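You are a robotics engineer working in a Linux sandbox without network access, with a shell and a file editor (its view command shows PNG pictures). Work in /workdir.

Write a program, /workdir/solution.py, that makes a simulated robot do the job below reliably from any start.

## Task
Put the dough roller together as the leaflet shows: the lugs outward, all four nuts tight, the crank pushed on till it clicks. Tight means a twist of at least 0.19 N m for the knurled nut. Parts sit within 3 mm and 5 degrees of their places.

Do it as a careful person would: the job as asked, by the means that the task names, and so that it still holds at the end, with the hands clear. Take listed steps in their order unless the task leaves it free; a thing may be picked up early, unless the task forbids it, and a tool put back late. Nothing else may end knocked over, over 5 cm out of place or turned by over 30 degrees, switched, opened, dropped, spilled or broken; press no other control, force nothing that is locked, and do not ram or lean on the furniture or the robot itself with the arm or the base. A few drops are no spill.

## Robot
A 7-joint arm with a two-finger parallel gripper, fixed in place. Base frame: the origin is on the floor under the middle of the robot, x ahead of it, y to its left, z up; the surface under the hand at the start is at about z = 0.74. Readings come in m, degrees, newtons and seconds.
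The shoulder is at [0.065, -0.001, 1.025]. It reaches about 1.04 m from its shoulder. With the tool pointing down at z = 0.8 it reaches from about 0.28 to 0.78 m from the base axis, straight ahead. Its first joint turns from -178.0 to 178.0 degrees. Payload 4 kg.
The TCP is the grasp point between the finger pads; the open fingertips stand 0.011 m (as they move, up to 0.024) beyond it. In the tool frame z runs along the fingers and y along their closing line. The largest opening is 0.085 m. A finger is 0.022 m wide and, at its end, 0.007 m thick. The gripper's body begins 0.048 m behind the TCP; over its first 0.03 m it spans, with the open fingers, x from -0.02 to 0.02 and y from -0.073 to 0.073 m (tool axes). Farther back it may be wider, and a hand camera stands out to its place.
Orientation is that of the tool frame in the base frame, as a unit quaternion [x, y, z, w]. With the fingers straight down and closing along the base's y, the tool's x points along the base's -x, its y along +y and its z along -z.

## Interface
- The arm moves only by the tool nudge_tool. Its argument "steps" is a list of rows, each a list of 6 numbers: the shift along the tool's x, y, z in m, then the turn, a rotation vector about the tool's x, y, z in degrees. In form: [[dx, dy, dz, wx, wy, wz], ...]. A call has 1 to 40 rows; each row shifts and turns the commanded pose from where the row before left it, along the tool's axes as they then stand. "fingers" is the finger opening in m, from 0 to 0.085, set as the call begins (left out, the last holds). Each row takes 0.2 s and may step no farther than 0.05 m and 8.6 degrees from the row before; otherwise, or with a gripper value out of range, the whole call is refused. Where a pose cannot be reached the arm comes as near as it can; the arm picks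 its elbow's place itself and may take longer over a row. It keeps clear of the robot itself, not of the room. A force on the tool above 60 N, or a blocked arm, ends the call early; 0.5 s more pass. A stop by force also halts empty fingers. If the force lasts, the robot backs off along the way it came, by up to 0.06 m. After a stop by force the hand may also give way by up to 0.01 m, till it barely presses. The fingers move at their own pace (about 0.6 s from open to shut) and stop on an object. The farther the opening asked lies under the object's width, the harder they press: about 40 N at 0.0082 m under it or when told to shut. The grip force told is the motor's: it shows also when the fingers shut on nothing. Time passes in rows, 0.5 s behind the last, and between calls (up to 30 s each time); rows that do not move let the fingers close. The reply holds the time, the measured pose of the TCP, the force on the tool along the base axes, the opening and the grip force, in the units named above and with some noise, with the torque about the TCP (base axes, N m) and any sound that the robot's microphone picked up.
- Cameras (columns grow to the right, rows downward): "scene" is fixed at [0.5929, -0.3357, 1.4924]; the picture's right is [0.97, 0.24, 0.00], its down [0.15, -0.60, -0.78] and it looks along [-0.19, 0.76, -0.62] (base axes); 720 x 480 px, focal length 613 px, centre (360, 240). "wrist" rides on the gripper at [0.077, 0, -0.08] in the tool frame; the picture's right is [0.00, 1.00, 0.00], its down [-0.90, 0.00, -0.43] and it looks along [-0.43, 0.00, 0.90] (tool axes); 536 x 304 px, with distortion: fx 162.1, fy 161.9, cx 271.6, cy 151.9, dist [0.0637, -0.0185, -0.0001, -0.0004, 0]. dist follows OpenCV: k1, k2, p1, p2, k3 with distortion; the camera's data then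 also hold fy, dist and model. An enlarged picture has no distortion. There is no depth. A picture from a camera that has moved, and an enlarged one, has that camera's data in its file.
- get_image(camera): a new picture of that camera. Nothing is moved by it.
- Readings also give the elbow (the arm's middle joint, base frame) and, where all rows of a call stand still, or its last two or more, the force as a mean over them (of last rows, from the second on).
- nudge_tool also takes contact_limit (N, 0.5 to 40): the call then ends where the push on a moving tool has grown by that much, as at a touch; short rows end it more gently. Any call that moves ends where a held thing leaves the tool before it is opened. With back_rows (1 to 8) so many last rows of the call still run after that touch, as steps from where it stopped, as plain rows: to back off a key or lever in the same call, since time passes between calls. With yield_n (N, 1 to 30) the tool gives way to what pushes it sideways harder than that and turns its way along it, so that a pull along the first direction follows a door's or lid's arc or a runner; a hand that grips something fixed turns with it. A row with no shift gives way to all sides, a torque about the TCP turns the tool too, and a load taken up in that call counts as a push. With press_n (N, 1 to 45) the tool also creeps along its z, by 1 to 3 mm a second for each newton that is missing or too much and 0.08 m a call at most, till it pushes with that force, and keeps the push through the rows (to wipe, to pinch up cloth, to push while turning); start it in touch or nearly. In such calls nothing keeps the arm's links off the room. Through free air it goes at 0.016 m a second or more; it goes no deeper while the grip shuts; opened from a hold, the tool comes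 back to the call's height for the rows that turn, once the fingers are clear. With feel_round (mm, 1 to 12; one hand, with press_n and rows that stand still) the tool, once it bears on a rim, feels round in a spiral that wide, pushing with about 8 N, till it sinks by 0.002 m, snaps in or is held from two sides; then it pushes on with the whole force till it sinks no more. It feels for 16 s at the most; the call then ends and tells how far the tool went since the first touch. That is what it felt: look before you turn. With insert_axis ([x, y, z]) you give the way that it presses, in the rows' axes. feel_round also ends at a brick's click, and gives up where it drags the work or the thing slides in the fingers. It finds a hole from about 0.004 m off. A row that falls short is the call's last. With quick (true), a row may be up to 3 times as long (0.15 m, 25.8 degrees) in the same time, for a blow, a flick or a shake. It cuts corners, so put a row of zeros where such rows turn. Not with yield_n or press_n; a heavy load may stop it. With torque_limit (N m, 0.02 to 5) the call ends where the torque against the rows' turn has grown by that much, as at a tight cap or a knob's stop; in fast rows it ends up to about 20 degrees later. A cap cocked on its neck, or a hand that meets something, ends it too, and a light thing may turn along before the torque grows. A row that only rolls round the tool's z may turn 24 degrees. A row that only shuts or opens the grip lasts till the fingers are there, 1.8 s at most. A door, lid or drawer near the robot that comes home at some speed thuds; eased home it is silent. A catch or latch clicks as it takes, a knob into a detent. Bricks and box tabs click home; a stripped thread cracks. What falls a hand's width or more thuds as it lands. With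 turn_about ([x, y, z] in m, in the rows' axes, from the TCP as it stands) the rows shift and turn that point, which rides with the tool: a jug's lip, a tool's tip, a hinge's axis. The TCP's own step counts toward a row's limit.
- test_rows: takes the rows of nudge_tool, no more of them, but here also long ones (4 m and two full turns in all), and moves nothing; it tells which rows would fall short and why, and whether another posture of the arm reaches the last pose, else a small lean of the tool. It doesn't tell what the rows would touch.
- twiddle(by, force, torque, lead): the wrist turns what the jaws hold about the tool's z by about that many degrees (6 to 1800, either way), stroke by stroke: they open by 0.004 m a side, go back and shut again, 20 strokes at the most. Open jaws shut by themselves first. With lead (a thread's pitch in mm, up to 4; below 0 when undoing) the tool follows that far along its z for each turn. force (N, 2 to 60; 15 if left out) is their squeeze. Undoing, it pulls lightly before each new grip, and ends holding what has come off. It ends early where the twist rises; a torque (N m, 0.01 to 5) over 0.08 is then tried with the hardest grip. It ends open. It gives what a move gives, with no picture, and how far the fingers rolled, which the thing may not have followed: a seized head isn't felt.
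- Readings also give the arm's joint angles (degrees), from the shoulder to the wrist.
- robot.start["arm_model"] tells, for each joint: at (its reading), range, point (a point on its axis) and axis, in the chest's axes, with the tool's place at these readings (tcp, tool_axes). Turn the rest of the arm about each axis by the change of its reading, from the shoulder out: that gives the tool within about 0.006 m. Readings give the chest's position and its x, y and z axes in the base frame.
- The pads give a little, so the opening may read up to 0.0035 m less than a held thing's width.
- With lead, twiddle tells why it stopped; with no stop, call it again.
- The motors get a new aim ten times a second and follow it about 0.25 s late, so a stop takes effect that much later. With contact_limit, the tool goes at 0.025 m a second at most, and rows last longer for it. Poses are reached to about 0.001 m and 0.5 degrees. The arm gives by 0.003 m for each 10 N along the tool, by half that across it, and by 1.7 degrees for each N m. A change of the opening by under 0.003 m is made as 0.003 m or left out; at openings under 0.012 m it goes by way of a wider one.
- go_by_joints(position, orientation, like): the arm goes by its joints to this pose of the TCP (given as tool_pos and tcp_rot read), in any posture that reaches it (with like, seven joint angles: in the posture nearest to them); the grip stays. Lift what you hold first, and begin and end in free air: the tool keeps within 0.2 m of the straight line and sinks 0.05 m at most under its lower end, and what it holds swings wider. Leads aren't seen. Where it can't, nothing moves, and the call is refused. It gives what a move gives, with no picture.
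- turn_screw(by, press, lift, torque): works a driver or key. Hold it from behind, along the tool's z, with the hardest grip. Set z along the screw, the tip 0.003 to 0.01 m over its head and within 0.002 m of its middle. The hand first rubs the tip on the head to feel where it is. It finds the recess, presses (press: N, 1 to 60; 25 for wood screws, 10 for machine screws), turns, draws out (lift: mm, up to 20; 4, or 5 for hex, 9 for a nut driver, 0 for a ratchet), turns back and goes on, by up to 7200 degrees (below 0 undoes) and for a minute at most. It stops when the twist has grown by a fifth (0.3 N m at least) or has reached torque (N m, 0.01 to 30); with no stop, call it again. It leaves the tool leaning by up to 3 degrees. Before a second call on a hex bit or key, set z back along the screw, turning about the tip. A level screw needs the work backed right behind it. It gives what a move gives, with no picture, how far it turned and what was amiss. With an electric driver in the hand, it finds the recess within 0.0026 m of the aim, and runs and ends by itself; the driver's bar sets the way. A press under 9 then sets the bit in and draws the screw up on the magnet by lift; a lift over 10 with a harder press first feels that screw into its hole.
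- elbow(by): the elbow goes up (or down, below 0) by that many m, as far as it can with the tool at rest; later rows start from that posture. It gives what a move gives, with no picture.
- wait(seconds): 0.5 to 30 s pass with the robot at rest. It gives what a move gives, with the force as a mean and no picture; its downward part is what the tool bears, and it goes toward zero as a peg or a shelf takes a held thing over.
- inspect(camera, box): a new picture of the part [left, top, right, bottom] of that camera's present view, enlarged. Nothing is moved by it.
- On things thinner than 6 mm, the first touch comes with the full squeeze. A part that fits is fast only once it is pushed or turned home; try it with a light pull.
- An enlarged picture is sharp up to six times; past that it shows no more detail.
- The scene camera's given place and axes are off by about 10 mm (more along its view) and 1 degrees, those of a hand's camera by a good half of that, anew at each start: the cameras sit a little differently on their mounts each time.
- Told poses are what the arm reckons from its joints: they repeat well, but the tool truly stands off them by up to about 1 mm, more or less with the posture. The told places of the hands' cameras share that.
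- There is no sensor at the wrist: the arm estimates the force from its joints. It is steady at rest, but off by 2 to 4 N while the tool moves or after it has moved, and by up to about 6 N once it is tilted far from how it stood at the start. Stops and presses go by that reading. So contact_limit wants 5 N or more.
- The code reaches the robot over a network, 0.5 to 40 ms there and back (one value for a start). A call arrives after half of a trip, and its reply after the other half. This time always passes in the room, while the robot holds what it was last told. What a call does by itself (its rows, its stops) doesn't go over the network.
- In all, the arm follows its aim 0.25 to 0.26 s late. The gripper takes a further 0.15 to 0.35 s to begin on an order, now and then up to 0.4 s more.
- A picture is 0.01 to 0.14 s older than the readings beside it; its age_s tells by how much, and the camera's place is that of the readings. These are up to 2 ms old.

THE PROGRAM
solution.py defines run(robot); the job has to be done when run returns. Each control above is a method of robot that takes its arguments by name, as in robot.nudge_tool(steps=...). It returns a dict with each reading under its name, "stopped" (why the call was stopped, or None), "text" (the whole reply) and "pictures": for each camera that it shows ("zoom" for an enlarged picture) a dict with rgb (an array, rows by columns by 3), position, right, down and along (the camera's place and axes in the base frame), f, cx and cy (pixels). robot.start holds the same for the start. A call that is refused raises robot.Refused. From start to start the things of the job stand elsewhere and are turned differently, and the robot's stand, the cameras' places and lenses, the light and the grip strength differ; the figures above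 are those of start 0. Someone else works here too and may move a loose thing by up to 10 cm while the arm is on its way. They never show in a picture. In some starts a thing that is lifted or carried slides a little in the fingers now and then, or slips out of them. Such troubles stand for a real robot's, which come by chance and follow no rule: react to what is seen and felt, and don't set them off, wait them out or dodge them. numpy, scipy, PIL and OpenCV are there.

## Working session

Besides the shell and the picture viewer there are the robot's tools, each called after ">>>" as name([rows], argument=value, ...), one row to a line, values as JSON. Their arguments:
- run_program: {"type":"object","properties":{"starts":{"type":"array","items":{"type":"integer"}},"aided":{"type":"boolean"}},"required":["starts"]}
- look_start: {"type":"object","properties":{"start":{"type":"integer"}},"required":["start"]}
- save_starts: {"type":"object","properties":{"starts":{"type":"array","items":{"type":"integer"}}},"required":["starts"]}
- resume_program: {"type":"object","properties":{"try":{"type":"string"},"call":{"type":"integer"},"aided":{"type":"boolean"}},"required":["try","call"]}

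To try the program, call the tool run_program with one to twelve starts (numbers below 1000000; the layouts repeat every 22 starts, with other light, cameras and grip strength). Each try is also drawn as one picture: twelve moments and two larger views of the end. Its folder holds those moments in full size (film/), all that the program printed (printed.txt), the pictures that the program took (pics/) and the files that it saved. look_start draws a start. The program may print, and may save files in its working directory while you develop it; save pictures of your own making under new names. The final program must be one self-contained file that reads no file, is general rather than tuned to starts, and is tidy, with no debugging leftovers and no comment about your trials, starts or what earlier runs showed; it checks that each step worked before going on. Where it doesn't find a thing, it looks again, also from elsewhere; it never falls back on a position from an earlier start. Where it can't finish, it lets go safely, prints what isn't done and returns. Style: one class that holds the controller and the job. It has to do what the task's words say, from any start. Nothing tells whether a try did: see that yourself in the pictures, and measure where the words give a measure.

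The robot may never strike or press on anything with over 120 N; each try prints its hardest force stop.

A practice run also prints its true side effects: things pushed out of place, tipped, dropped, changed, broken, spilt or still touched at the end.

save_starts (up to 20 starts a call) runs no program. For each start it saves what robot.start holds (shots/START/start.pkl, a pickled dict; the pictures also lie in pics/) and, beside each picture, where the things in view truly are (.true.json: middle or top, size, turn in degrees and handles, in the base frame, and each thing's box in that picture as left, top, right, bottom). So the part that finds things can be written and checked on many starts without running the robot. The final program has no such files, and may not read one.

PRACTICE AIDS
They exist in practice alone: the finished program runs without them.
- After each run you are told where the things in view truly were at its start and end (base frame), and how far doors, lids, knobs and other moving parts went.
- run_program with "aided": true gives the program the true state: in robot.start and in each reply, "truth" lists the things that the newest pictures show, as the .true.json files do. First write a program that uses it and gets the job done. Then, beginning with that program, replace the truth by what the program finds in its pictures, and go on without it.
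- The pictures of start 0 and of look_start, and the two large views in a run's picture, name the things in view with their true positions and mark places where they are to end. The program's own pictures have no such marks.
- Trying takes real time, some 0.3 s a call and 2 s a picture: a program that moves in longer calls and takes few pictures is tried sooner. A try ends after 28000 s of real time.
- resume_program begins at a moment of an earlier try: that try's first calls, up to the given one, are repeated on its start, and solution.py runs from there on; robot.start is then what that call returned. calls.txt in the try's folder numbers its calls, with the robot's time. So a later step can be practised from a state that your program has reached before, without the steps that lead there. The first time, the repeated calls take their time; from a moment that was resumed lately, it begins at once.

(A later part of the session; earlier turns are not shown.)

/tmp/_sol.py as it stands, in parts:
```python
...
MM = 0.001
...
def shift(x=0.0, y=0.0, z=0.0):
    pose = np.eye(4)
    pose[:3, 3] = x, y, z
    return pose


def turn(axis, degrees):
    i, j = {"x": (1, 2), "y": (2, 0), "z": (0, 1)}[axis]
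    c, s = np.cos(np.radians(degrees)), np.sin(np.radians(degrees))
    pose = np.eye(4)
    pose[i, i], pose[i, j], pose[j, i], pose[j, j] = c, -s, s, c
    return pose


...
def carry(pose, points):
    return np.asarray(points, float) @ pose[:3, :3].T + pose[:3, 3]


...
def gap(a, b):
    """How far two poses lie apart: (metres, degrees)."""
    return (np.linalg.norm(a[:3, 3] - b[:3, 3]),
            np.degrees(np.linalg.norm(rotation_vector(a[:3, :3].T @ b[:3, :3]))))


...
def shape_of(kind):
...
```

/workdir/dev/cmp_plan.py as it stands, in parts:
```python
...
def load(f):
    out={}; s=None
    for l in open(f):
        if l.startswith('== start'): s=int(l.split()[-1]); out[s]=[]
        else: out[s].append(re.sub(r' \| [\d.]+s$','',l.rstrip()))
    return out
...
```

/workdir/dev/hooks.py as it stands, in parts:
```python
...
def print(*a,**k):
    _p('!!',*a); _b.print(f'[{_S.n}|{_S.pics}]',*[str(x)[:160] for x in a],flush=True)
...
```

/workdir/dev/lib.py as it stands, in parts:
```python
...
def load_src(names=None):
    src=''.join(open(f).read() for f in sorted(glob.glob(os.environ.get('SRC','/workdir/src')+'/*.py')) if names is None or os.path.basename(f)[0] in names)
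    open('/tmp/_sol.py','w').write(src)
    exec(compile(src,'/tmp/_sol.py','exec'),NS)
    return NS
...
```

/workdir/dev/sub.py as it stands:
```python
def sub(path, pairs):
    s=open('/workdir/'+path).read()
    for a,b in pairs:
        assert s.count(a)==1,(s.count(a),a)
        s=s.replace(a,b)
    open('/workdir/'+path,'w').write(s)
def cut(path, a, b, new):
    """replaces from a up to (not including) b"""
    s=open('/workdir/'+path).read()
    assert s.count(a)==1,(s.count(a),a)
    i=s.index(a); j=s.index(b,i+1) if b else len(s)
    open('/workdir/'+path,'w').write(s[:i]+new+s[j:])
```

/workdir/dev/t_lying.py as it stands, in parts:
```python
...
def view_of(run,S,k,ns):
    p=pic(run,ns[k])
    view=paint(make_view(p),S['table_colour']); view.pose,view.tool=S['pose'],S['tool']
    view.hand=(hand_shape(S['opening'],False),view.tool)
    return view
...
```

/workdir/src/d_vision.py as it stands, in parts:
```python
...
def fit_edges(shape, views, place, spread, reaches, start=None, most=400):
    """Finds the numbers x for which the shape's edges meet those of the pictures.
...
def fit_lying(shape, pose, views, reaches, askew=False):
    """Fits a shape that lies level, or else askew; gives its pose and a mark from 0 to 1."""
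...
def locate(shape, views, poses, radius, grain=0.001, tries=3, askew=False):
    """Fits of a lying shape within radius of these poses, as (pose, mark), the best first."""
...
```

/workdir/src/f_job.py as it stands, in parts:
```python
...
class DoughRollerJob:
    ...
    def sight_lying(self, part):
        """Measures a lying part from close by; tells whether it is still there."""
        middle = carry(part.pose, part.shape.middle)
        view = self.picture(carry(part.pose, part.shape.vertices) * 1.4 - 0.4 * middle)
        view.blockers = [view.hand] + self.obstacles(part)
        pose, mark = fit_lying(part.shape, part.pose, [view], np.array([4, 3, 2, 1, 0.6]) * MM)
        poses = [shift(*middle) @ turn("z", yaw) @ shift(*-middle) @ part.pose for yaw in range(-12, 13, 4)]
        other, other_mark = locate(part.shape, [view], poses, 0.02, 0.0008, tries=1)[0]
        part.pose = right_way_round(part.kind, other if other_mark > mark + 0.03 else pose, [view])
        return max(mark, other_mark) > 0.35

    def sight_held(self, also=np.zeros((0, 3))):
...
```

```bash
cd /workdir && cat src/f_job.py | sed -n 720,990p
```

```text
            self.set_fingers(call.opening)
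            raise RuntimeError(f"the fingers did not close on the {part.kind} as they should")
        self.bad_grips.pop()
        miss = inverse(tool) @ self.tool
        sits = twist(np.r_[miss[:3, 3], rotation_vector(miss)] * (1, 0, 1, 0, 1, 0))
        part.grip, self.held = Record(pose=grip.pose @ sits, width=grip.width, least=grip.least), part

    def pick(self, plan):
        """Lifts a part as planned; tells whether it was still there to be taken."""
        part, call = plan.part, plan.pick
        self.fly(call.empty)
        if self.reply["opening"] < 0.08:
            self.set_fingers(85)
        known = list(self.loose)
        self.scan()
        if list(map(id, known)) != list(map(id, self.loose)):
            return False
        self.set_fingers(call.opening)
        self.descend(call.empty)
        there = self.sight_lying(part)
        distance, angle = gap(part.pose, call.place)
        if there and (distance > 0.005 or angle > 5 and part.kind != "nut"):
            return False
        if there:
            if part.kind == "nut":
                part.pose[:3, :3] = call.place[:3, :3]
            self.grasp(part, call)
            self.way = [self.tool, part.pose @ inverse(call.place) @ call.loaded[1]] + call.loaded[2:]
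        else:
            self.mishap = part.pose[:3, 3]
        self.loose = [item for item in self.loose if item is not part]
        self.move([self.way[1]], 0.01)
        return there

    def release(self, put):
        """Opens the fingers a little and draws them off the part."""
        self.held = None
        self.way = [pose @ inverse(put.empty[0]) @ self.tool for pose in put.empty]
        self.set_fingers(put.opening)
        self.move([self.way[1]], 0.01)

    def set_down(self, goals):
        """Sets the held part down at the first of these goals that its grip allows, or else anyhow.

        A part that may come to lie otherwise than planned counts as lost, and will be searched for there.
        """
        part, self.put = self.held, None
        goals = goals + [self.rest_goal(part)]
        put = next(filter(None, (self.plan_put(part, part.grip, goal) for goal in goals)), None)
        if put is None:
            raise RuntimeError(f"there is no way to set the {part.kind} down")
        self.go_before(put.loaded)
        self.follow([shift(z=-0.004) @ put.tool], 0.003, contact_limit=6)
        part.pose, part.regrips = put.goal.pose, part.regrips + 1
        if put.goal.steady and not part.askew:
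            self.loose.append(part)
        else:
            self.mishap = part.pose[:3, 3]
        self.release(put)

    def take(self, kind, seat):
        """Ends with a part of this kind in the hand, in a grip that suits the seat."""
        new_looks = 2
        for _ in range(14):
            if set(self.missing()) - (self.unfound - {kind}):
                self.search()
            plan = self.choose(kind, seat)
            if plan is None:
                stuck = [part for part in self.loose if part.kind == kind]
                if not stuck or not new_looks:
                    break
                self.loose = [part for part in self.loose if part.kind != kind]
                self.mishap, new_looks = stuck[0].pose[:3, 3], new_looks - 1
            elif self.pick(plan):
                if plan.final:
                    return
                self.sight_held()
                self.set_down([plan.goal])
        raise LookupError(f"no {kind} was found that could be taken")

    def line_up(self, seat):
        """Brings the held part before the mouth of its seat; tells whether its grip allows that."""
        part = self.held
        self.sight_held()
        if part.askew:
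            return False
        for _ in range(4):
            put = self.plan_put(part, part.grip, seat)
            if put is None:
                return False
            self.put, seat, entry, planned = put, [put.goal], put.goal.entry, put.tool
            self.go_before(put.loaded)
            self.sight_put(put)
            distance, angle = gap(put.tool, planned)
            if distance < 0.0025 and angle < 2:
                self.way = put.loaded = [put.tool, shift(*entry) @ put.tool] + put.loaded[2:]
                self.settle(put.loaded[1], unit(entry))
                return True
        raise RuntimeError(f"the {part.kind} does not keep still in the fingers")

    def short_of(self, put):
        return (self.tool[:3, 3] - put.tool[:3, 3]) @ unit(put.goal.entry)

    def way_round(self, put):
        """The way to shift a part that has caught: a block outward, a roller off its gear or off its collar."""
        if self.held.kind in ROLLERS:
            return self.frame.pose[:3, 0] * (1 if self.short_of(put) > 0.018 else -1)
        return put.place[:3, 0] * (self.held.kind in BLOCKS)

    def slide_in(self, put, rest=0.0):
        """Moves the part along its way in till it bears, with no more than rest left; feels round if it catches."""
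        back = unit(put.goal.entry)
        line = put.tool
        for attempt in range(5):
            if attempt in (1, 3):
                line = shift(*self.way_round(put) * 0.8 * MM) @ line
                self.follow([shift(*back * (self.short_of(put) + 0.002)) @ line], 0.002)
            elif attempt == 2:
                self.read(self.robot.nudge_tool(steps=[[0.0] * 6] * 3, press_n=8, feel_round=3,
                                                insert_axis=(-back @ self.tool[:3, :3]).tolist()))
                line = shift(*-back * self.short_of(put)) @ self.tool
            if self.short_of(put) > rest - 0.001:
                self.follow([shift(*back * (rest - 0.003)) @ line], 0.004, contact_limit=6)
            if self.short_of(put) < rest + 0.0015:
                return
        raise RuntimeError(f"the {self.held.kind} did not go in")

    def bed_roller(self, put):
        """Lays the roller into its bearings, midway between them, so that the next blocks pass its ends."""
        self.slide_in(put)
        self.sight_put(put)
        axis = self.frame.pose[:3, 0]
        for _ in range(6):
            if abs((self.tool[:3, 3] - put.tool[:3, 3]) @ axis - 0.2 * MM) < 0.35 * MM:
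                break
            bedded = shift(*axis * 0.2 * MM) @ put.tool
            self.move([shift(z=0.004) @ bedded, bedded], 0.002)

    def twiddle(self, put, height, degrees, torque):
        """Turns on the nut that stands so high over its seat; tells whether it resisted as a tight one does."""
        if self.short_of(put) > height + 1.5 * MM:
            self.move([shift(*put.tool[:3, 3] + height * UP - self.tool[:3, 3]) @ self.tool], 0.003)
        stop = self.read(self.robot.twiddle(by=degrees, force=15, torque=torque, lead=PITCH / MM))
        self.way = [pose @ inverse(put.empty[0]) @ self.tool for pose in put.empty]
        slipped = re.search(r"at about ([\d.]+) N m", stop or "")
        if stop and "torque asked" not in stop and not (slipped and float(slipped[1]) > 1.3 * TIGHT):
            raise RuntimeError(f"the nut could not be turned ({stop})")
        return bool(stop)

    def screw_down(self, put):
        """Sets the nut on its thread and turns it till it twice resists with well over the twist called tight."""
        if self.short_of(put) > THREAD + 0.0015:
            self.slide_in(put, THREAD)
        self.held, stops, height = None, 0, self.short_of(put)
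        for _ in range(16):
            if self.twiddle(put, height, 360, 1.6 * TIGHT):
                stops += 1 + self.twiddle(put, height, 90, 2.4 * TIGHT)
            if stops >= 2:
                return
            if self.short_of(put) < -0.004:
                break
            height = max(height - PITCH, -0.5 * MM)
        raise RuntimeError("the nut did not get tight")

    def push(self, way, force):
        """Moves slowly this way till the force has grown by so much; tells whether it did."""
        return bool(self.follow([shift(*way * (6 + force) * MM) @ self.tool], 1.2 * MM, contact_limit=force))

    def press_on(self, put):
        """Pushes the crank on till it clicks, tries it with a light pull and pushes it home again."""
        back = unit(put.goal.entry)
        self.clicked = False
        self.slide_in(put, 0.004)
        for force in (8, 16, 28, 40):
            self.push(-back, force)
            if self.clicked:
                break
        else:
            self.read(self.robot.nudge_tool(steps=[[0.0] * 6] * 10, press_n=45,
                                            insert_axis=(-back @ self.tool[:3, :3]).tolist()))
            self.follow([put.tool], 0.003)
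        fast = self.push(back, 6) and self.short_of(put) < 0.005
        self.push(-back, min(40, force + 4))
        if not self.clicked and not (fast and self.short_of(put) < 0.001):
            raise RuntimeError("the crank did not click home")

    def check_seat(self, kind, driven):
        """Looks whether a part sits in the seat last aimed at; takes hold of one that is only on its way in."""
        put = self.put
        self.set_fingers(put.opening)
        if gap(self.tool, put.empty[1])[0] > 0.02:
            self.go_before(put.empty)
        part, wrong_way = self.sight_seated(kind, put)
        if part is None:
            self.put = None
            return False
        back = unit(put.goal.entry)
        short = (part.pose[:3, 3] - put.goal.seat[:3, 3]) @ back
        wrong_way = wrong_way or kind == "nut" and short < -0.003
        if driven and short < 0.002 and not wrong_way:
            part.pose[:3, 3] = put.goal.seat[:3, 3]
            self.fixed.append(part)
            return True
        part.pose = shift(*back * short) @ put.goal.seat
        self.grasp(part, put)
        self.way = put.loaded
        if wrong_way:
            part.grip.pose = shift(z=COLLAR * MM * (kind == "nut")) @ look_alike(kind) @ part.grip.pose
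            raise RuntimeError(f"the {kind} is the wrong way round")
        return False

    def fit(self, kind, pose, entry):
        """Puts one part into its seat, and sees that it is there."""
        insert = {"nut": self.screw_down, "crank": self.press_on, "driving roller": self.bed_roller,
                  "idle roller": self.bed_roller}.get(kind, self.slide_in)
        self.put, driven = None, False
        for attempt in range(12):
            seat = self.seat_goal(kind, pose @ turn("x", 11.25 * attempt * (kind == "idle roller")), entry)
            try:
                at_seat = self.put and not self.held
                if at_seat and self.check_seat(kind, driven or insert == self.slide_in):
                    return
                driven = False
                if not self.held:
                    at_seat = False
                    self.take(kind, seat)
                if at_seat or self.line_up(seat):
                    insert(self.put)
                    driven = True
                    self.release(self.put)
                else:
                    self.set_down(self.regrip_goals(self.held, seat))
            except (RuntimeError, self.robot.Refused) as trouble:
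                print(f"{kind}: {trouble}")
                self.back_out()
        raise LookupError(f"no way was found to fit the {kind}")

    def let_go(self):
        """Puts down what the hand holds: at a free spot, else on whatever lies under it."""
        try:
            self.set_down([])
        except (RuntimeError, self.robot.Refused) as trouble:
            print(f"letting go: {trouble}")
            self.back_out()
        if self.held:
            self.held, self.way = None, [shift(z=self.table - self.tool[2, 3]) @ self.tool, self.tool]
            self.follow(self.way[:1], contact_limit=6)
            self.set_fingers(self.reply["opening"] / MM + 12)

    def run(self):
        try:
            self.find_frame()
            self.find_leaflet()
            for kind in STEPS:
                for pose, entry in seats_for(kind):
                    self.fit(kind, pose, entry)
            print("The dough roller is put together.")
        except Exception as trouble:
            fitted = [item.kind for item in self.fixed]
            left = {kind: len(seats_for(kind)) - fitted.count(kind) for kind in STEPS}
            print(f"Not finished: {trouble}. Still to fit:",
                  ", ".join(f"{count} x {kind}" for kind, count in left.items() if count))
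            if self.held:
                self.let_go()
        self.back_out()


def run(robot):
    DoughRollerJob(robot).run()
```

```bash
cd /workdir && cat src/d_vision.py; cat dev/t_lying.py
```

```text
# ---------------------------------------------------------------- pictures

def make_view(picture):
    """A picture without distortion, with its camera's told pose."""
    rgb = np.asarray(picture["rgb"], np.uint8)
    f, cx, cy = picture["f"], picture["cx"] - 0.5, picture["cy"] - 0.5
    if picture.get("dist") is not None:
        lens = np.array([[f, 0, cx], [0, picture.get("fy", f), cy], [0, 0, 1]])
        ideal = np.array([[f, 0, cx], [0, f, cy], [0, 0, 1]])
        rgb = cv2.undistort(rgb, lens, np.array(picture["dist"], float), None, ideal)
    told = shift(*picture["position"])
    u, _, v = np.linalg.svd(np.column_stack([picture["right"], picture["down"], picture["along"]]))
    told[:3, :3] = u @ v
    lab = cv2.cvtColor(rgb.astype(np.float32) / 255, cv2.COLOR_RGB2Lab)
    return Record(rgb=rgb, lab=cv2.GaussianBlur(lab, (0, 0), 0.7) * np.float32([1, 1.5, 1.5]), f=f,
                  centre=np.array([cx, cy]), size=np.array(rgb.shape[1::-1]), told=told, pose=told,
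                  blockers=[], hand=None, table=None, colours=None)


def ramp(values, low, high):
    return np.clip((values - low) / (high - low), 0, 1)


def paint(view, table=None):
    """Gives each pixel its share of each of COLOURS, judged against the table's colour."""
    logs = np.log(cv2.GaussianBlur(view.rgb.astype(np.float32), (0, 0), 0.8) + 8)
    tone = np.dstack([logs[..., 0] - logs[..., 1], logs[..., 2] - logs[..., 1], logs[..., 1]])
    expected, slack = ((0.09, -0.23), 0.13) if table is None else (table[:2], 0.05)
    tan = (np.abs(tone[..., :2] - expected) < slack).all(2)
    if tan.mean() > 0.08:
        table = np.median(tone[tan], axis=0)
    view.table = np.array([0.09, -0.23, 4.9]) if table is None else table
    warm, blue, light = np.moveaxis(tone - view.table.astype(np.float32), 2, 0)
    green = ramp(-warm, 0.17, 0.35)
    red = ramp(warm, 0.35, 0.6) * ramp(blue, -0.3, -0.1)
    plain = (1 - green) * (1 - red)
    brass = ramp(-blue - 0.8 * warm, 0.15, 0.35) * plain
    grey = ramp(blue, 0.05, 0.12) * plain
    wood = ramp(warm, 0.06, 0.13) * ramp(-blue, 0.03, 0.12) * plain * (1 - brass)
    view.colours = np.dstack([green, red, brass, grey * ramp(light, -0.8, -0.5),
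                              grey * ramp(-light, 0.3, 0.55), wood])
    view.bare = (np.abs(warm) < 0.07) & (np.abs(blue) < 0.08)
    return view


def project(view, points):
    """Pixels of points given in the camera's frame."""
    return view.centre + view.f * points[..., :2] / np.maximum(points[..., 2:], 0.005)


def cast(view, pixels, height):
    """Where the rays through these pixels meet the level plane at that height."""
    pixels = np.asarray(pixels, float)
    rays = np.concatenate([(pixels - view.centre) / view.f, np.ones(pixels.shape[:-1] + (1,))], -1)
    rays = rays @ view.pose[:3, :3].T
    return view.pose[:3, 3] + rays * (height - view.pose[2, 3]) / np.minimum(rays[..., 2:], -1e-3)


def visible_edges(shape, pose, view, most=400, border=3, blocked=True):
    """The shape's edge points that show in the view, with their pixels and edge normals."""
    relative = inverse(view.pose) @ pose
    eye = inverse(relative)[:3, 3]
    sight = eye - shape.points
    sight /= np.linalg.norm(sight, axis=1, keepdims=True)
    left, right = (shape.left * sight).sum(1), (shape.right * sight).sum(1)
    outline = (left > 0) != (right > 0)
    seen = carry(relative, shape.points)
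    pixels = project(view, seen)
    along = project(view, seen + shape.tangents @ relative[:3, :3].T * 1e-4) - pixels
    length = np.linalg.norm(along, axis=1) * 1e4
    keep = outline | (shape.sharp & (np.minimum(left, right) > 0.12))
    keep &= (seen[:, 2] > 0.02) & (pixels > border).all(1) & (pixels < view.size - 1 - border).all(1)
    keep &= length * seen[:, 2] > 0.25 * view.f
    index = np.flatnonzero(keep)
    if len(index):
        run = np.cumsum(length[index] * shape.lengths[index])
        index = index[np.unique((run / max(2.0, run[-1] / (1.5 * most))).astype(int), return_index=True)[1]]
        index = index[~hidden(shape, shape.points[index], eye)]
    camera = view.pose[:3, 3]
    ray = carry(pose, shape.middle) - camera
    for other, place in view.blockers if blocked else ():
        aside = carry(place, other.middle) - camera
        aside -= ray * np.clip(aside @ ray / (ray @ ray), 0, 1)
        if len(index) and np.linalg.norm(aside) < shape.radius + other.radius:
            back = inverse(place)
            index = index[~hidden(other, carry(back @ pose, shape.points[index]), carry(back, camera))]
    normals = along[index, ::-1] * (1, -1) * 1e4 / length[index, None]
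    outward = (shape.left[index] + shape.right[index]) @ relative[:3, :3].T
    normals[((project(view, seen[index] + outward * 1e-4) - pixels[index]) * normals).sum(1) < 0] *= -1
    return Record(points=shape.points[index], pixels=pixels[index], normals=normals,
                  outline=outline[index], scale=view.f / seen[index, 2], index=index)


def sample(image, pixels):
    return cv2.remap(image, pixels.astype(np.float32), None, cv2.INTER_LINEAR, borderMode=cv2.BORDER_REPLICATE)


def edge_peaks(view, edges, reach, count=3):
    """The strongest colour steps along each edge normal: offsets in pixels, and strengths."""
    steps = np.arange(-reach - 2, reach + 3)
    line = edges.pixels[:, None] + steps[None, :, None] * edges.normals[:, None]
    side = (edges.normals[:, ::-1] * (1.2, -1.2))[:, None]
    colours = sum(sample(view.lab, line + k * side) for k in (-1, 0, 1)) / 3
    slope = np.linalg.norm(colours[:, 2:] - colours[:, :-2], axis=2)
    before, at, after = slope[:, :-2], slope[:, 1:-1], slope[:, 2:]
    peaks = np.where((at >= before) & (at > after), at, 0.0)
    offsets = steps[2:-2] + 0.5 * (before - after) / np.minimum(before - 2 * at + after, -1e-6)
    best = np.argsort(-peaks, axis=1)[:, :count]
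    return np.take_along_axis(offsets, best, 1), np.take_along_axis(peaks, best, 1)


def fit_edges(shape, views, place, spread, reaches, start=None, most=400):
    """Finds the numbers x for which the shape's edges meet those of the pictures.

    place(x, view) gives the poses of the shape and of the camera; spread is how far each number is
    expected to lie from zero; reaches are the search widths of the rounds. Also gives the share of
    the edge points that found an edge, and the count of edge points.
    """
    spread = np.asarray(spread, float)
    x = np.zeros(len(spread)) if start is None else np.array(start, float)

    def across(numbers, view, edges):
        pose, camera = place(numbers, view)
        pixels = project(view, carry(inverse(camera) @ pose, edges.points))
        return ((pixels - edges.pixels) * edges.normals).sum(1)

    share, total = 0.0, 0
    for reach in reaches:
        matches = []
        for view in views:
            pose, view.pose = place(x, view)
            edges = visible_edges(shape, pose, view, most)
            if len(edges.points) >= 6:
                pixels = int(np.clip(np.ceil(reach * np.median(edges.scale)), 2, 45))
                matches.append((view, edges, pixels, *edge_peaks(view, edges, pixels)))
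        if not matches:
            return x, 0.0, 0
        slopes = [np.column_stack([across(x + step, view, edges) for step in np.diag(spread * 1e-3)]) * 1e3
                  for view, edges, *_ in matches]
        move = np.zeros(len(x))
        for narrowing in (0.7, 0.5, 0.35, 0.25):
            normal, pull, met = np.eye(len(x)), -(x / spread + move), []
            for (view, edges, pixels, offsets, strengths), slope in zip(matches, slopes):
                misses = offsets - (slope @ move)[:, None]
                trust = strengths ** 2 / (strengths ** 2 + 36)
                weights = trust / (1 + (misses / max(0.7, pixels * narrowing)) ** 2) ** 2
                pick = np.arange(len(misses)), (weights * np.sqrt(strengths)).argmax(1)
                weight = weights[pick] * np.where(edges.outline, 1.0, 0.5)
                normal += slope.T @ (slope * weight[:, None])
                pull += slope.T @ (weight * misses[pick])
                near = np.abs(misses) < np.maximum(1.2, 0.35 * MM * edges.scale)[:, None]
                met.append((trust * near).max(1))
            move += np.linalg.solve(normal, pull)
        x = x + move * spread
        met = np.concatenate(met)
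        share, total = met.mean(), len(met)
    for view in views:
        view.pose = place(x, view)[1]
    return x, share, total


def colour_match(shape, pose, view):
    """How well the shape's outline has its own colour inside and another outside (0 to 1)."""
    edges = visible_edges(shape, pose, view, 200)
    if edges.outline.sum() < 6:
        return 0.0
    step = (np.maximum(1.5, shape.inset * edges.scale)[:, None] * edges.normals)[edges.outline]
    own = shape.colours[edges.index][edges.outline]
    inside, outside = (view.colours[(*np.clip(edges.pixels[edges.outline] + way * step, 0, view.size - 1)
                                     .round().astype(int).T[::-1], own)] for way in (-1, 1))
    return float(np.mean(inside * (1 - 0.7 * outside)))


def slide_templates(shape, view, poses, radius, grain):
    """Slides the shape, in each of these poses, over the picture; gives (score, pose) best first."""
    depth = carry(inverse(view.pose) @ poses[0], shape.middle)[2]
    if depth < 0.03:
        return []
    zoom = min(1.0, depth / view.f / grain)
    lab = cv2.resize(view.lab, None, fx=zoom, fy=zoom, interpolation=cv2.INTER_AREA)
    colours = [cv2.resize(layer, lab.shape[1::-1], interpolation=cv2.INTER_AREA) for layer in cv2.split(view.colours)]
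    dx, dy = (cv2.Sobel(lab, cv2.CV_32F, *order, scale=0.25) for order in ((1, 0), (0, 1)))
    maps = []
    for angle in np.arange(8) * np.pi / 8:
        along = np.linalg.norm(dx * np.cos(angle) + dy * np.sin(angle), axis=2)
        beside = np.linalg.norm(dy * np.cos(angle) - dx * np.sin(angle), axis=2)
        step = np.maximum(along - beside, 0)
        maps.append(cv2.GaussianBlur(step / (step + 8), (0, 0), 0.8))
    reach = int(np.ceil(radius * view.f * zoom / depth))
    maps = np.pad(np.array(maps + colours).astype(np.float32),
                  ((0, 0), (reach + 4,) * 2, (reach + 4,) * 2))
    windows = np.lib.stride_tricks.sliding_window_view(maps, (2 * reach + 1,) * 2, axis=(1, 2))

    def total(layers, pixels):
        columns, rows = (pixels + 4).round().astype(int).T
        return windows[layers, rows, columns].sum(0)

    found = []
    for pose in poses:
        edges = visible_edges(shape, pose, view, 90)
        rim_points = edges.outline
        if rim_points.sum() < 10:
            continue
        pixels = (edges.pixels + 0.5) * zoom - 0.5
        ways = np.round(np.arctan2(edges.normals[:, 1], edges.normals[:, 0]) * 8 / np.pi).astype(int) % 8
        own, step = 8 + shape.colours[edges.index][rim_points], 1.5 * edges.normals[rim_points]
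        score = total(ways, pixels) / (len(ways) + 10) + 0.6 * (
            total(own, pixels[rim_points] - step) - 0.7 * total(own, pixels[rim_points] + step)) / (len(own) + 10)
        row, column = np.unravel_index(score.argmax(), score.shape)
        middle = carry(pose, shape.middle)
        pixel = project(view, carry(inverse(view.pose), middle)) + (np.array([column, row]) - reach) / zoom
        found.append((score.max(), shift(*cast(view, pixel, middle[2]) - middle) @ pose))
    return sorted(found, key=lambda entry: -entry[0])


def fit_lying(shape, pose, views, reaches, askew=False):
    """Fits a shape that lies level, or else askew; gives its pose and a mark from 0 to 1."""
    middle = shift(*carry(pose, shape.middle))
    lift, tip = (0.004, 0.08) if askew else (0.0005, 1e-5)

    def place(x, view):
        return middle @ twist(x) @ inverse(middle) @ pose, view.pose

    x, share, count = fit_edges(shape, views, place, [0.005, 0.005, lift, tip, tip, 0.1], reaches)
    pose = place(x, views[0])[0]
    colour = np.mean([colour_match(shape, pose, view) for view in views])
    return pose, float(np.sqrt(share * colour) * count / (count + 10))


def look_alike(kind):
    """The turn, end for end or upside down, after which a part looks much the same."""
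    return turn("z", 180) if kind in ROLLERS else shift(z=2 * shape_of(kind).middle[2]) @ turn("x", 180)


def right_way_round(kind, pose, views, askew=False):
    """The pose, or its look-alike if that fits the pictures clearly better; a part with like sides, face up."""
    if kind in ("spacer", "bridge"):
        return pose if pose[2, 2] >= 0 else pose @ look_alike(kind)
    if kind in ("nut", "crank"):
        return pose
    (_, mark), (other, other_mark) = (fit_lying(shape_of(kind), guess, views, np.array([3, 2, 1, 0.6]) * MM, askew)
                                      for guess in (pose, pose @ look_alike(kind)))
    return other if other_mark > mark + 0.05 else pose


def best_depth(shape, pose, views):
    """Moves a pose along the first picture's line of sight till the shape has its colours in the others."""
    ray = unit(carry(pose, shape.middle) - views[0].pose[:3, 3])
    steps = np.arange(-0.04, 0.041, 0.002)
    points = carry(pose, shape.points) + steps[:, None, None] * ray
    scores = -abs(steps)
    for view in views[1:]:
        pixels = project(view, carry(inverse(view.pose), points))
        columns, rows = np.clip(pixels, 0, view.size - 1).round().astype(int).T
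        scores += view.colours[rows, columns, shape.colours[:, None]].mean(0)
    return shift(*ray * steps[np.convolve(scores, np.ones(3), "same").argmax()]) @ pose


def locate(shape, views, poses, radius, grain=0.001, tries=3, askew=False):
    """Fits of a lying shape within radius of these poses, as (pose, mark), the best first."""
    fits, tried = [(poses[0], 0.0)], []
    reaches = np.array([4, 3, 2, 1.5, 1, 0.7] if askew else [3, 2, 1, 0.7]) * grain
    apart = 8 * grain + 0.4 * askew * shape.radius
    for _, pose in slide_templates(shape, views[0], poses, radius, grain):
        if all(gap(pose, other)[1] > 20 or gap(pose, other)[0] > apart for other in tried):
            tried.append(pose)
            guess = best_depth(shape, pose, views) if askew and views[1:] else pose
            fits.append(fit_lying(shape, guess, views, reaches, askew))
            if len(tried) == tries:
                break
    return sorted(fits, key=lambda fit: -fit[1])


def in_sight(shape, pose, view):
    """The share of a shape's edges that is neither hidden nor out of the picture."""
    return len(visible_edges(shape, pose, view, 10000).index) / max(
        1, len(visible_edges(shape, pose, view, 10000, -10000, blocked=False).index))


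def evidence(shape, pose, view, mark):
    """Weighs a fit's mark by the length of the edges that show, so that shapes can be compared."""
    edges = visible_edges(shape, pose, view, 10000)
    return (mark - 0.3) * np.maximum(shape.lengths[edges.index], 2 / edges.scale).sum()


def around(point, radius):
    return point + radius * np.vstack([np.eye(3), -np.eye(3)])


def colour_at(view, points, colours, but=None):
    """The share of these colours at these points; None if the picture has no clear sight of them all."""
    seen = carry(inverse(view.pose), points)
    pixels = project(view, seen)
    if seen[:, 2].min() < 0.05 or (np.abs(pixels / view.size - 0.5) > 0.48).any():
        return None
    for other, place in view.blockers:
        back = inverse(place)
        if place is not but and hidden(other, carry(back, points), carry(back, view.pose[:3, 3])).any():
            return None
    columns, rows = pixels.round().astype(int).T
    return sum(view.colours[rows, columns, COLOURS.index(colour)].mean() for colour in colours)


def is_missing(shape, pose, view):
    """Whether the picture has a clear sight of a part's place, and lacks the part's colour there."""
    corners = carry(pose, shape.corners[0])
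    middle = corners.mean(0)
    share = colour_at(view, middle + (corners - middle) * 0.5, shape.tints[:1], pose)
    return share is not None and share < 0.12 and np.linalg.norm(middle - view.pose[:3, 3]) < 0.6


def roller_kind(pose, view):
    """Tells the rollers apart by the long shaft end; None if its place is out of sight."""
    points = np.array([(x, y, 0) for x in range(116, 146, 3) for y in (-2, 0, 2)]) * MM
    share = colour_at(view, carry(pose, points), ("pale", "black"))
    return None if share is None else "driving roller" if share > 0.4 else "idle roller"


def cover(view, shape, pose, tints=COLOURS):
    """The pixels that a shape's solids of these colours cover, and a rim round them."""
    mask = np.zeros(view.size[::-1], np.uint8)
    for corners, tint in zip(shape.corners, shape.tints):
        seen = carry(inverse(view.pose) @ pose, corners)
        if tint in tints and (seen[:, 2] > 0.005).any():
            pixels = np.clip(project(view, seen), -1e4, 1e4).round().astype(np.int32)
            cv2.fillConvexPoly(mask, cv2.convexHull(pixels), 1)
    return cv2.dilate(mask, np.ones((5, 5), np.uint8)) > 0


def unexplained(view, colour):
    """The pixels of a colour that the known things do not account for."""
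    mask = view.colours[..., COLOURS.index(colour)] > 0.5
    for shape, pose in view.blockers:
        mask &= ~cover(view, shape, pose, set(COLOURS) - {"green", "wood"} | {colour})
    return mask


def blobs(view, colour, height, whole=True, bare=0.1):
    """Unexplained patches of a colour, as (middle at that height, area), the largest first.

    whole leaves out those that run into the hand or out of the picture; bare is the least share of
    the table's colour round a patch.
    """
    mask = unexplained(view, colour)
    mask = cv2.morphologyEx(mask.astype(np.uint8), cv2.MORPH_CLOSE, np.ones((3, 3), np.uint8))
    _, labels, stats, centres = cv2.connectedComponentsWithStats(mask)
    edge = np.pad(np.zeros(view.size[::-1] - 4, bool), 2, constant_values=True)
    if view.hand:
        edge |= cv2.dilate(cover(view, *view.hand).astype(np.uint8), np.ones((5, 5), np.uint8)) > 0
    cut = set(labels[edge]) if whole else ()
    found = []
    for label, ((left, top, wide, high, area), centre) in enumerate(zip(stats, centres)):
        if label and label not in cut and area >= 8:
            middle = cast(view, centre, height)
            ray = np.linalg.norm(middle - view.pose[:3, 3])
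            ground = view.bare[max(0, top - 20):top + high + 20, max(0, left - 20):left + wide + 20]
            if ray < 2.5 and ground.mean() >= bare:
                found.append((middle, area * carry(inverse(view.pose), middle)[2] ** 3 / ray / view.f ** 2))
    return sorted(found, key=lambda entry: -entry[1])


def triangulate(ray, colour, views):
    """Of the points along a line of sight, the first at which other pictures show a patch of that colour too."""
    scores = np.linspace(0.2, 0, len(ray))
    for view in views:
        patches = cv2.GaussianBlur(unexplained(view, colour).astype(np.float32), (0, 0), 3)
        scores += sample(patches, project(view, carry(inverse(view.pose), ray))[None])[0]
    return ray[scores.argmax()]
import sys,pickle,time,re; sys.path.insert(0,'/workdir/dev')
from lib import *
globals().update(load_src())
def view_of(run,S,k,ns):
    p=pic(run,ns[k])
    view=paint(make_view(p),S['table_colour']); view.pose,view.tool=S['pose'],S['tool']
    view.hand=(hand_shape(S['opening'],False),view.tool)
    return view
if __name__=='__main__':
  rows=[]
  for d in sorted(glob.glob('runs/029_*')+glob.glob('runs/030_*')+glob.glob('runs/027_*')):
    run=os.path.basename(d); SS=pickle.load(open(d+'/states.pkl','rb'))
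    ns=sorted({int(os.path.basename(g).split('_')[0]) for g in glob.glob(d+'/pics/*.png')})
    for l in open(d+'/log.txt'):
        m=re.match(r'\[\s*\d+\|\s*(\d+)\] sight_lying (\w+) (\[.*?\])',l)
        if not m: continue
        k=int(m[1]); S=SS[k]; kind,pose0=S['call'][1]; marks=eval(m[3])
        if max(marks[:2])>0.5: rows.append(None); continue
        view=view_of(run,S,k,ns)
        view.blockers=[view.hand]+[(shape_of(a),b) for a,b in S['fixed']+S['loose'] if not np.allclose(b[:3,3],pose0[:3,3],atol=.004)]
        sh=shape_of(kind); pose,mark=fit_lying(sh,pose0,[view],np.array([4,3,2,1,.6])*MM); c=colour_match(sh,pose,view)
        n=len(visible_edges(sh,pose,view).index)
        print(run,k,kind,m[2],'mark %.2f colour %.2f share %.2f n %d'%(mark,c,(mark*(n+10)/max(n,1))**2/max(c,1e-3),n),marks[:2],l[l.find('err'):].strip()[:26],flush=True)
  print(len(rows),'others with mark > .5')
```

```bash
cd /workdir && cp -r src dev/old/src_030 && python3 - <<'E'
import sys; sys.path.insert(0,'dev')
from sub import sub
sub('src/d_vision.py',[('''def colour_match(shape, pose, view):''','''def edge_match(shape, pose, view):
    """How well the shape's edges show in the picture, whatever its colours (0 to 1)."""
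    _, share, count = fit_edges(shape, [view], lambda x, view: (pose, view.pose), [1.0], [0.6 * MM])
    return share * count / (count + 10)


def colour_match(shape, pose, view):''')])
sub('src/f_job.py',[('''        return max(mark, other_mark) > 0.35
''','''        return max(mark, other_mark, edge_match(part.shape, part.pose, view)) > 0.35
''')])
E
cat > dev/t_lying2.py <<'E'
import sys,pickle,time,re; sys.path.insert(0,'/workdir/dev')
from lib import *
globals().update(load_src())
from t_lying import view_of
for d in sorted(glob.glob('runs/029_*')+glob.glob('runs/030_*')+glob.glob('runs/027_*')):
    run=os.path.basename(d); SS=pickle.load(open(d+'/states.pkl','rb'))
    ns=sorted({int(os.path.basename(g).split('_')[0]) for g in glob.glob(d+'/pics/*.png')})
    for l in open(d+'/log.txt'):
        m=re.match(r'\[\s*\d+\|\s*(\d+)\] sight_lying (\w+) (\[.*?\])',l)
        if not m: continue
        k=int(m[1]); S=SS[k]; kind,pose0=S['call'][1]; marks=eval(m[3])
        if max(marks[:2])>0.42: continue
        view=view_of(run,S,k,ns)
        view.blockers=[view.hand]+[(shape_of(a),b) for a,b in S['fixed']+S['loose'] if not np.allclose(b[:3,3],pose0[:3,3],atol=.004)]
        sh=shape_of(kind); pose,mark=fit_lying(sh,pose0,[view],np.array([4,3,2,1,.6])*MM)
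        middle=carry(pose0,sh.middle)
        poses = [shift(*middle) @ turn("z", yaw) @ shift(*-middle) @ pose0 for yaw in range(-12, 13, 4)]
        other, om = locate(sh, [view], poses, 0.02, 0.0008, tries=1)[0]
        ch=other if om>mark+.03 else pose
        print(run,k,kind,m[2],'mark %.2f other %.2f | edge own %.2f other %.2f chosen %.2f | moved %.1f / %.1f'%(mark,om,edge_match(sh,pose,view),edge_match(sh,other,view),edge_match(sh,ch,view),gap(pose,pose0)[0]*1e3,gap(other,pose0)[0]*1e3),l[l.find('err'):].strip()[:26],flush=True)
E
time python3 dev/t_lying2.py
```

```text
027_start18 133 nut False mark 0.28 other 0.25 | edge own 0.58 other 0.58 chosen 0.58 | moved 0.5 / 0.5 err [-0.1, 1.1, -0.1] yaw 
027_start2002 77 spacer False mark 0.00 other 0.09 | edge own 0.04 other 0.09 chosen 0.09 | moved 1.7 / 19.2 err [-52.0, 20.3, -0.4] ya
027_start2007 52 bush False mark 0.02 other 0.17 | edge own 0.11 other 0.15 chosen 0.15 | moved 3.3 / 17.3 err [36.9, -16.1, -0.3] ya
029_start2002 48 bush False mark 0.00 other 0.12 | edge own 0.05 other 0.12 chosen 0.12 | moved 0.3 / 30.4 err [2.1, 42.9, -0.3] yaw 
029_start2010 88 pressure block False mark 0.08 other 0.12 | edge own 0.08 other 0.11 chosen 0.11 | moved 4.0 / 16.9 err [26.6, -20.4, -0.4] ya
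029_start2011 65 spacer False mark 0.00 other 0.03 | edge own 0.02 other 0.02 chosen 0.02 | moved 2.4 / 27.4 err [6.7, 55.8, 0.1] yaw 8
029_start2012 71 spacer False mark 0.00 other 0.06 | edge own 0.04 other 0.06 chosen 0.06 | moved 1.5 / 24.0 err [29.0, 21.7, 0.7] yaw 
029_start2015 81 spacer False mark 0.05 other 0.05 | edge own 0.01 other 0.01 chosen 0.01 | moved 0.6 / 28.9 err [-306.3, -98.7, -90.6]
029_start2016 33 bush False mark 0.00 other 0.08 | edge own 0.01 other 0.11 chosen 0.11 | moved 0.8 / 21.8 err [-24.8, 24.9, 0.1] yaw
030_start2017 68 spacer False mark 0.00 other 0.00 | edge own 0.02 other 0.03 chosen 0.02 | moved 0.5 / 23.5 err [71.7, 17.7, -0.7] yaw
030_start2020 62 spacer False mark 0.00 other 0.01 | edge own 0.02 other 0.04 chosen 0.02 | moved 0.2 / 21.5 err [-81.0, 28.0, -0.3] ya
030_start2020 130 nut False mark 0.29 other 0.28 | edge own 0.62 other 0.62 chosen 0.62 | moved 2.1 / 2.2 err [-0.2, 1.7, -0.5] yaw 
030_start2020 140 nut False mark 0.22 other 0.23 | edge own 0.47 other 0.48 chosen 0.47 | moved 0.9 / 1.1 err [-0.1, -0.3, -0.0] yaw
030_start2020 150 nut False mark 0.17 other 0.17 | edge own 0.45 other 0.44 chosen 0.45 | moved 1.3 / 1.2 err [-0.1, -0.5, -0.3] yaw
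030_start2020 161 nut False mark 0.28 other 0.28 | edge own 0.61 other 0.62 chosen 0.61 | moved 1.0 / 1.0 err [-0.6, -0.6, 0.0] yaw 
030_start2020 171 nut False mark 0.33 other 0.33 | edge own 0.52 other 0.52 chosen 0.52 | moved 1.1 / 1.2 err [0.1, -0.4, 0.2] yaw -
030_start2020 181 nut False mark 0.24 other 0.25 | edge own 0.46 other 0.46 chosen 0.46 | moved 2.5 / 2.3 err [0.5, -1.9, 1.1] yaw -
030_start2020 190 nut False mark 0.24 other 0.25 | edge own 0.49 other 0.50 chosen 0.49 | moved 1.1 / 1.1 err [-0.6, -0.5, -0.2] yaw
030_start2020 200 nut False mark 0.25 other 0.24 | edge own 0.49 other 0.49 chosen 0.49 | moved 2.7 / 1.1 err [-0.1, -2.2, 0.7] yaw 
030_start2020 210 nut False mark 0.25 other 0.25 | edge own 0.55 other 0.56 chosen 0.55 | moved 2.5 / 2.6 err [-0.0, -2.1, 0.9] yaw 
030_start2020 220 nut False mark 0.30 other 0.30 | edge own 0.61 other 0.60 chosen 0.61 | moved 1.9 / 1.9 err [0.1, -1.4, 0.6] yaw 1
030_start2020 231 nut False mark 0.25 other 0.25 | edge own 0.58 other 0.57 chosen 0.58 | moved 1.5 / 2.0 err [-0.2, -1.3, 0.2] yaw 
030_start2020 241 nut False mark 0.26 other 0.25 | edge own 0.61 other 0.60 chosen 0.61 | moved 1.3 / 1.2 err [-0.8, -1.0, 0.4] yaw 
030_start2020 251 nut False mark 0.20 other 0.21 | edge own 0.46 other 0.45 chosen 0.46 | moved 1.8 / 1.0 err [-0.2, -1.8, 0.9] yaw 
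030_start2020 261 nut False mark 0.25 other 0.24 | edge own 0.67 other 0.67 chosen 0.67 | moved 0.6 / 1.0 err [0.1, -0.1, 0.1] yaw 0
030_start2023 146 nut False mark 0.29 other 0.30 | edge own 0.54 other 0.56 chosen 0.54 | moved 0.9 / 1.0 err [-0.9, -0.4, -0.0] yaw
030_start2023 165 nut False mark 0.33 other 0.32 | edge own 0.53 other 0.56 chosen 0.53 | moved 3.2 / 3.6 err [-3.0, 1.4, 1.2] yaw 3
030_start2023 175 nut True mark 0.35 other 0.35 | edge own 0.60 other 0.59 chosen 0.60 | moved 2.7 / 2.6 err [-2.0, 0.9, 1.8] yaw -
030_start2027 134 nut True mark 0.33 other 0.37 | edge own 0.34 other 0.32 chosen 0.32 | moved 4.7 / 6.8 err [2.7, -3.8, -1.3] yaw 
030_start2027 136 nut True mark 0.37 other 0.39 | edge own 0.34 other 0.35 chosen 0.34 | moved 0.7 / 1.1 err [3.1, -3.4, -1.9] yaw 
030_start2028 60 spacer False mark 0.01 other 0.07 | edge own 0.04 other 0.04 chosen 0.04 | moved 4.0 / 31.6 err [19.0, -25.0, 0.3] yaw
real	0m4.210s
user	0m5.085s
sys	0m0.160s
```

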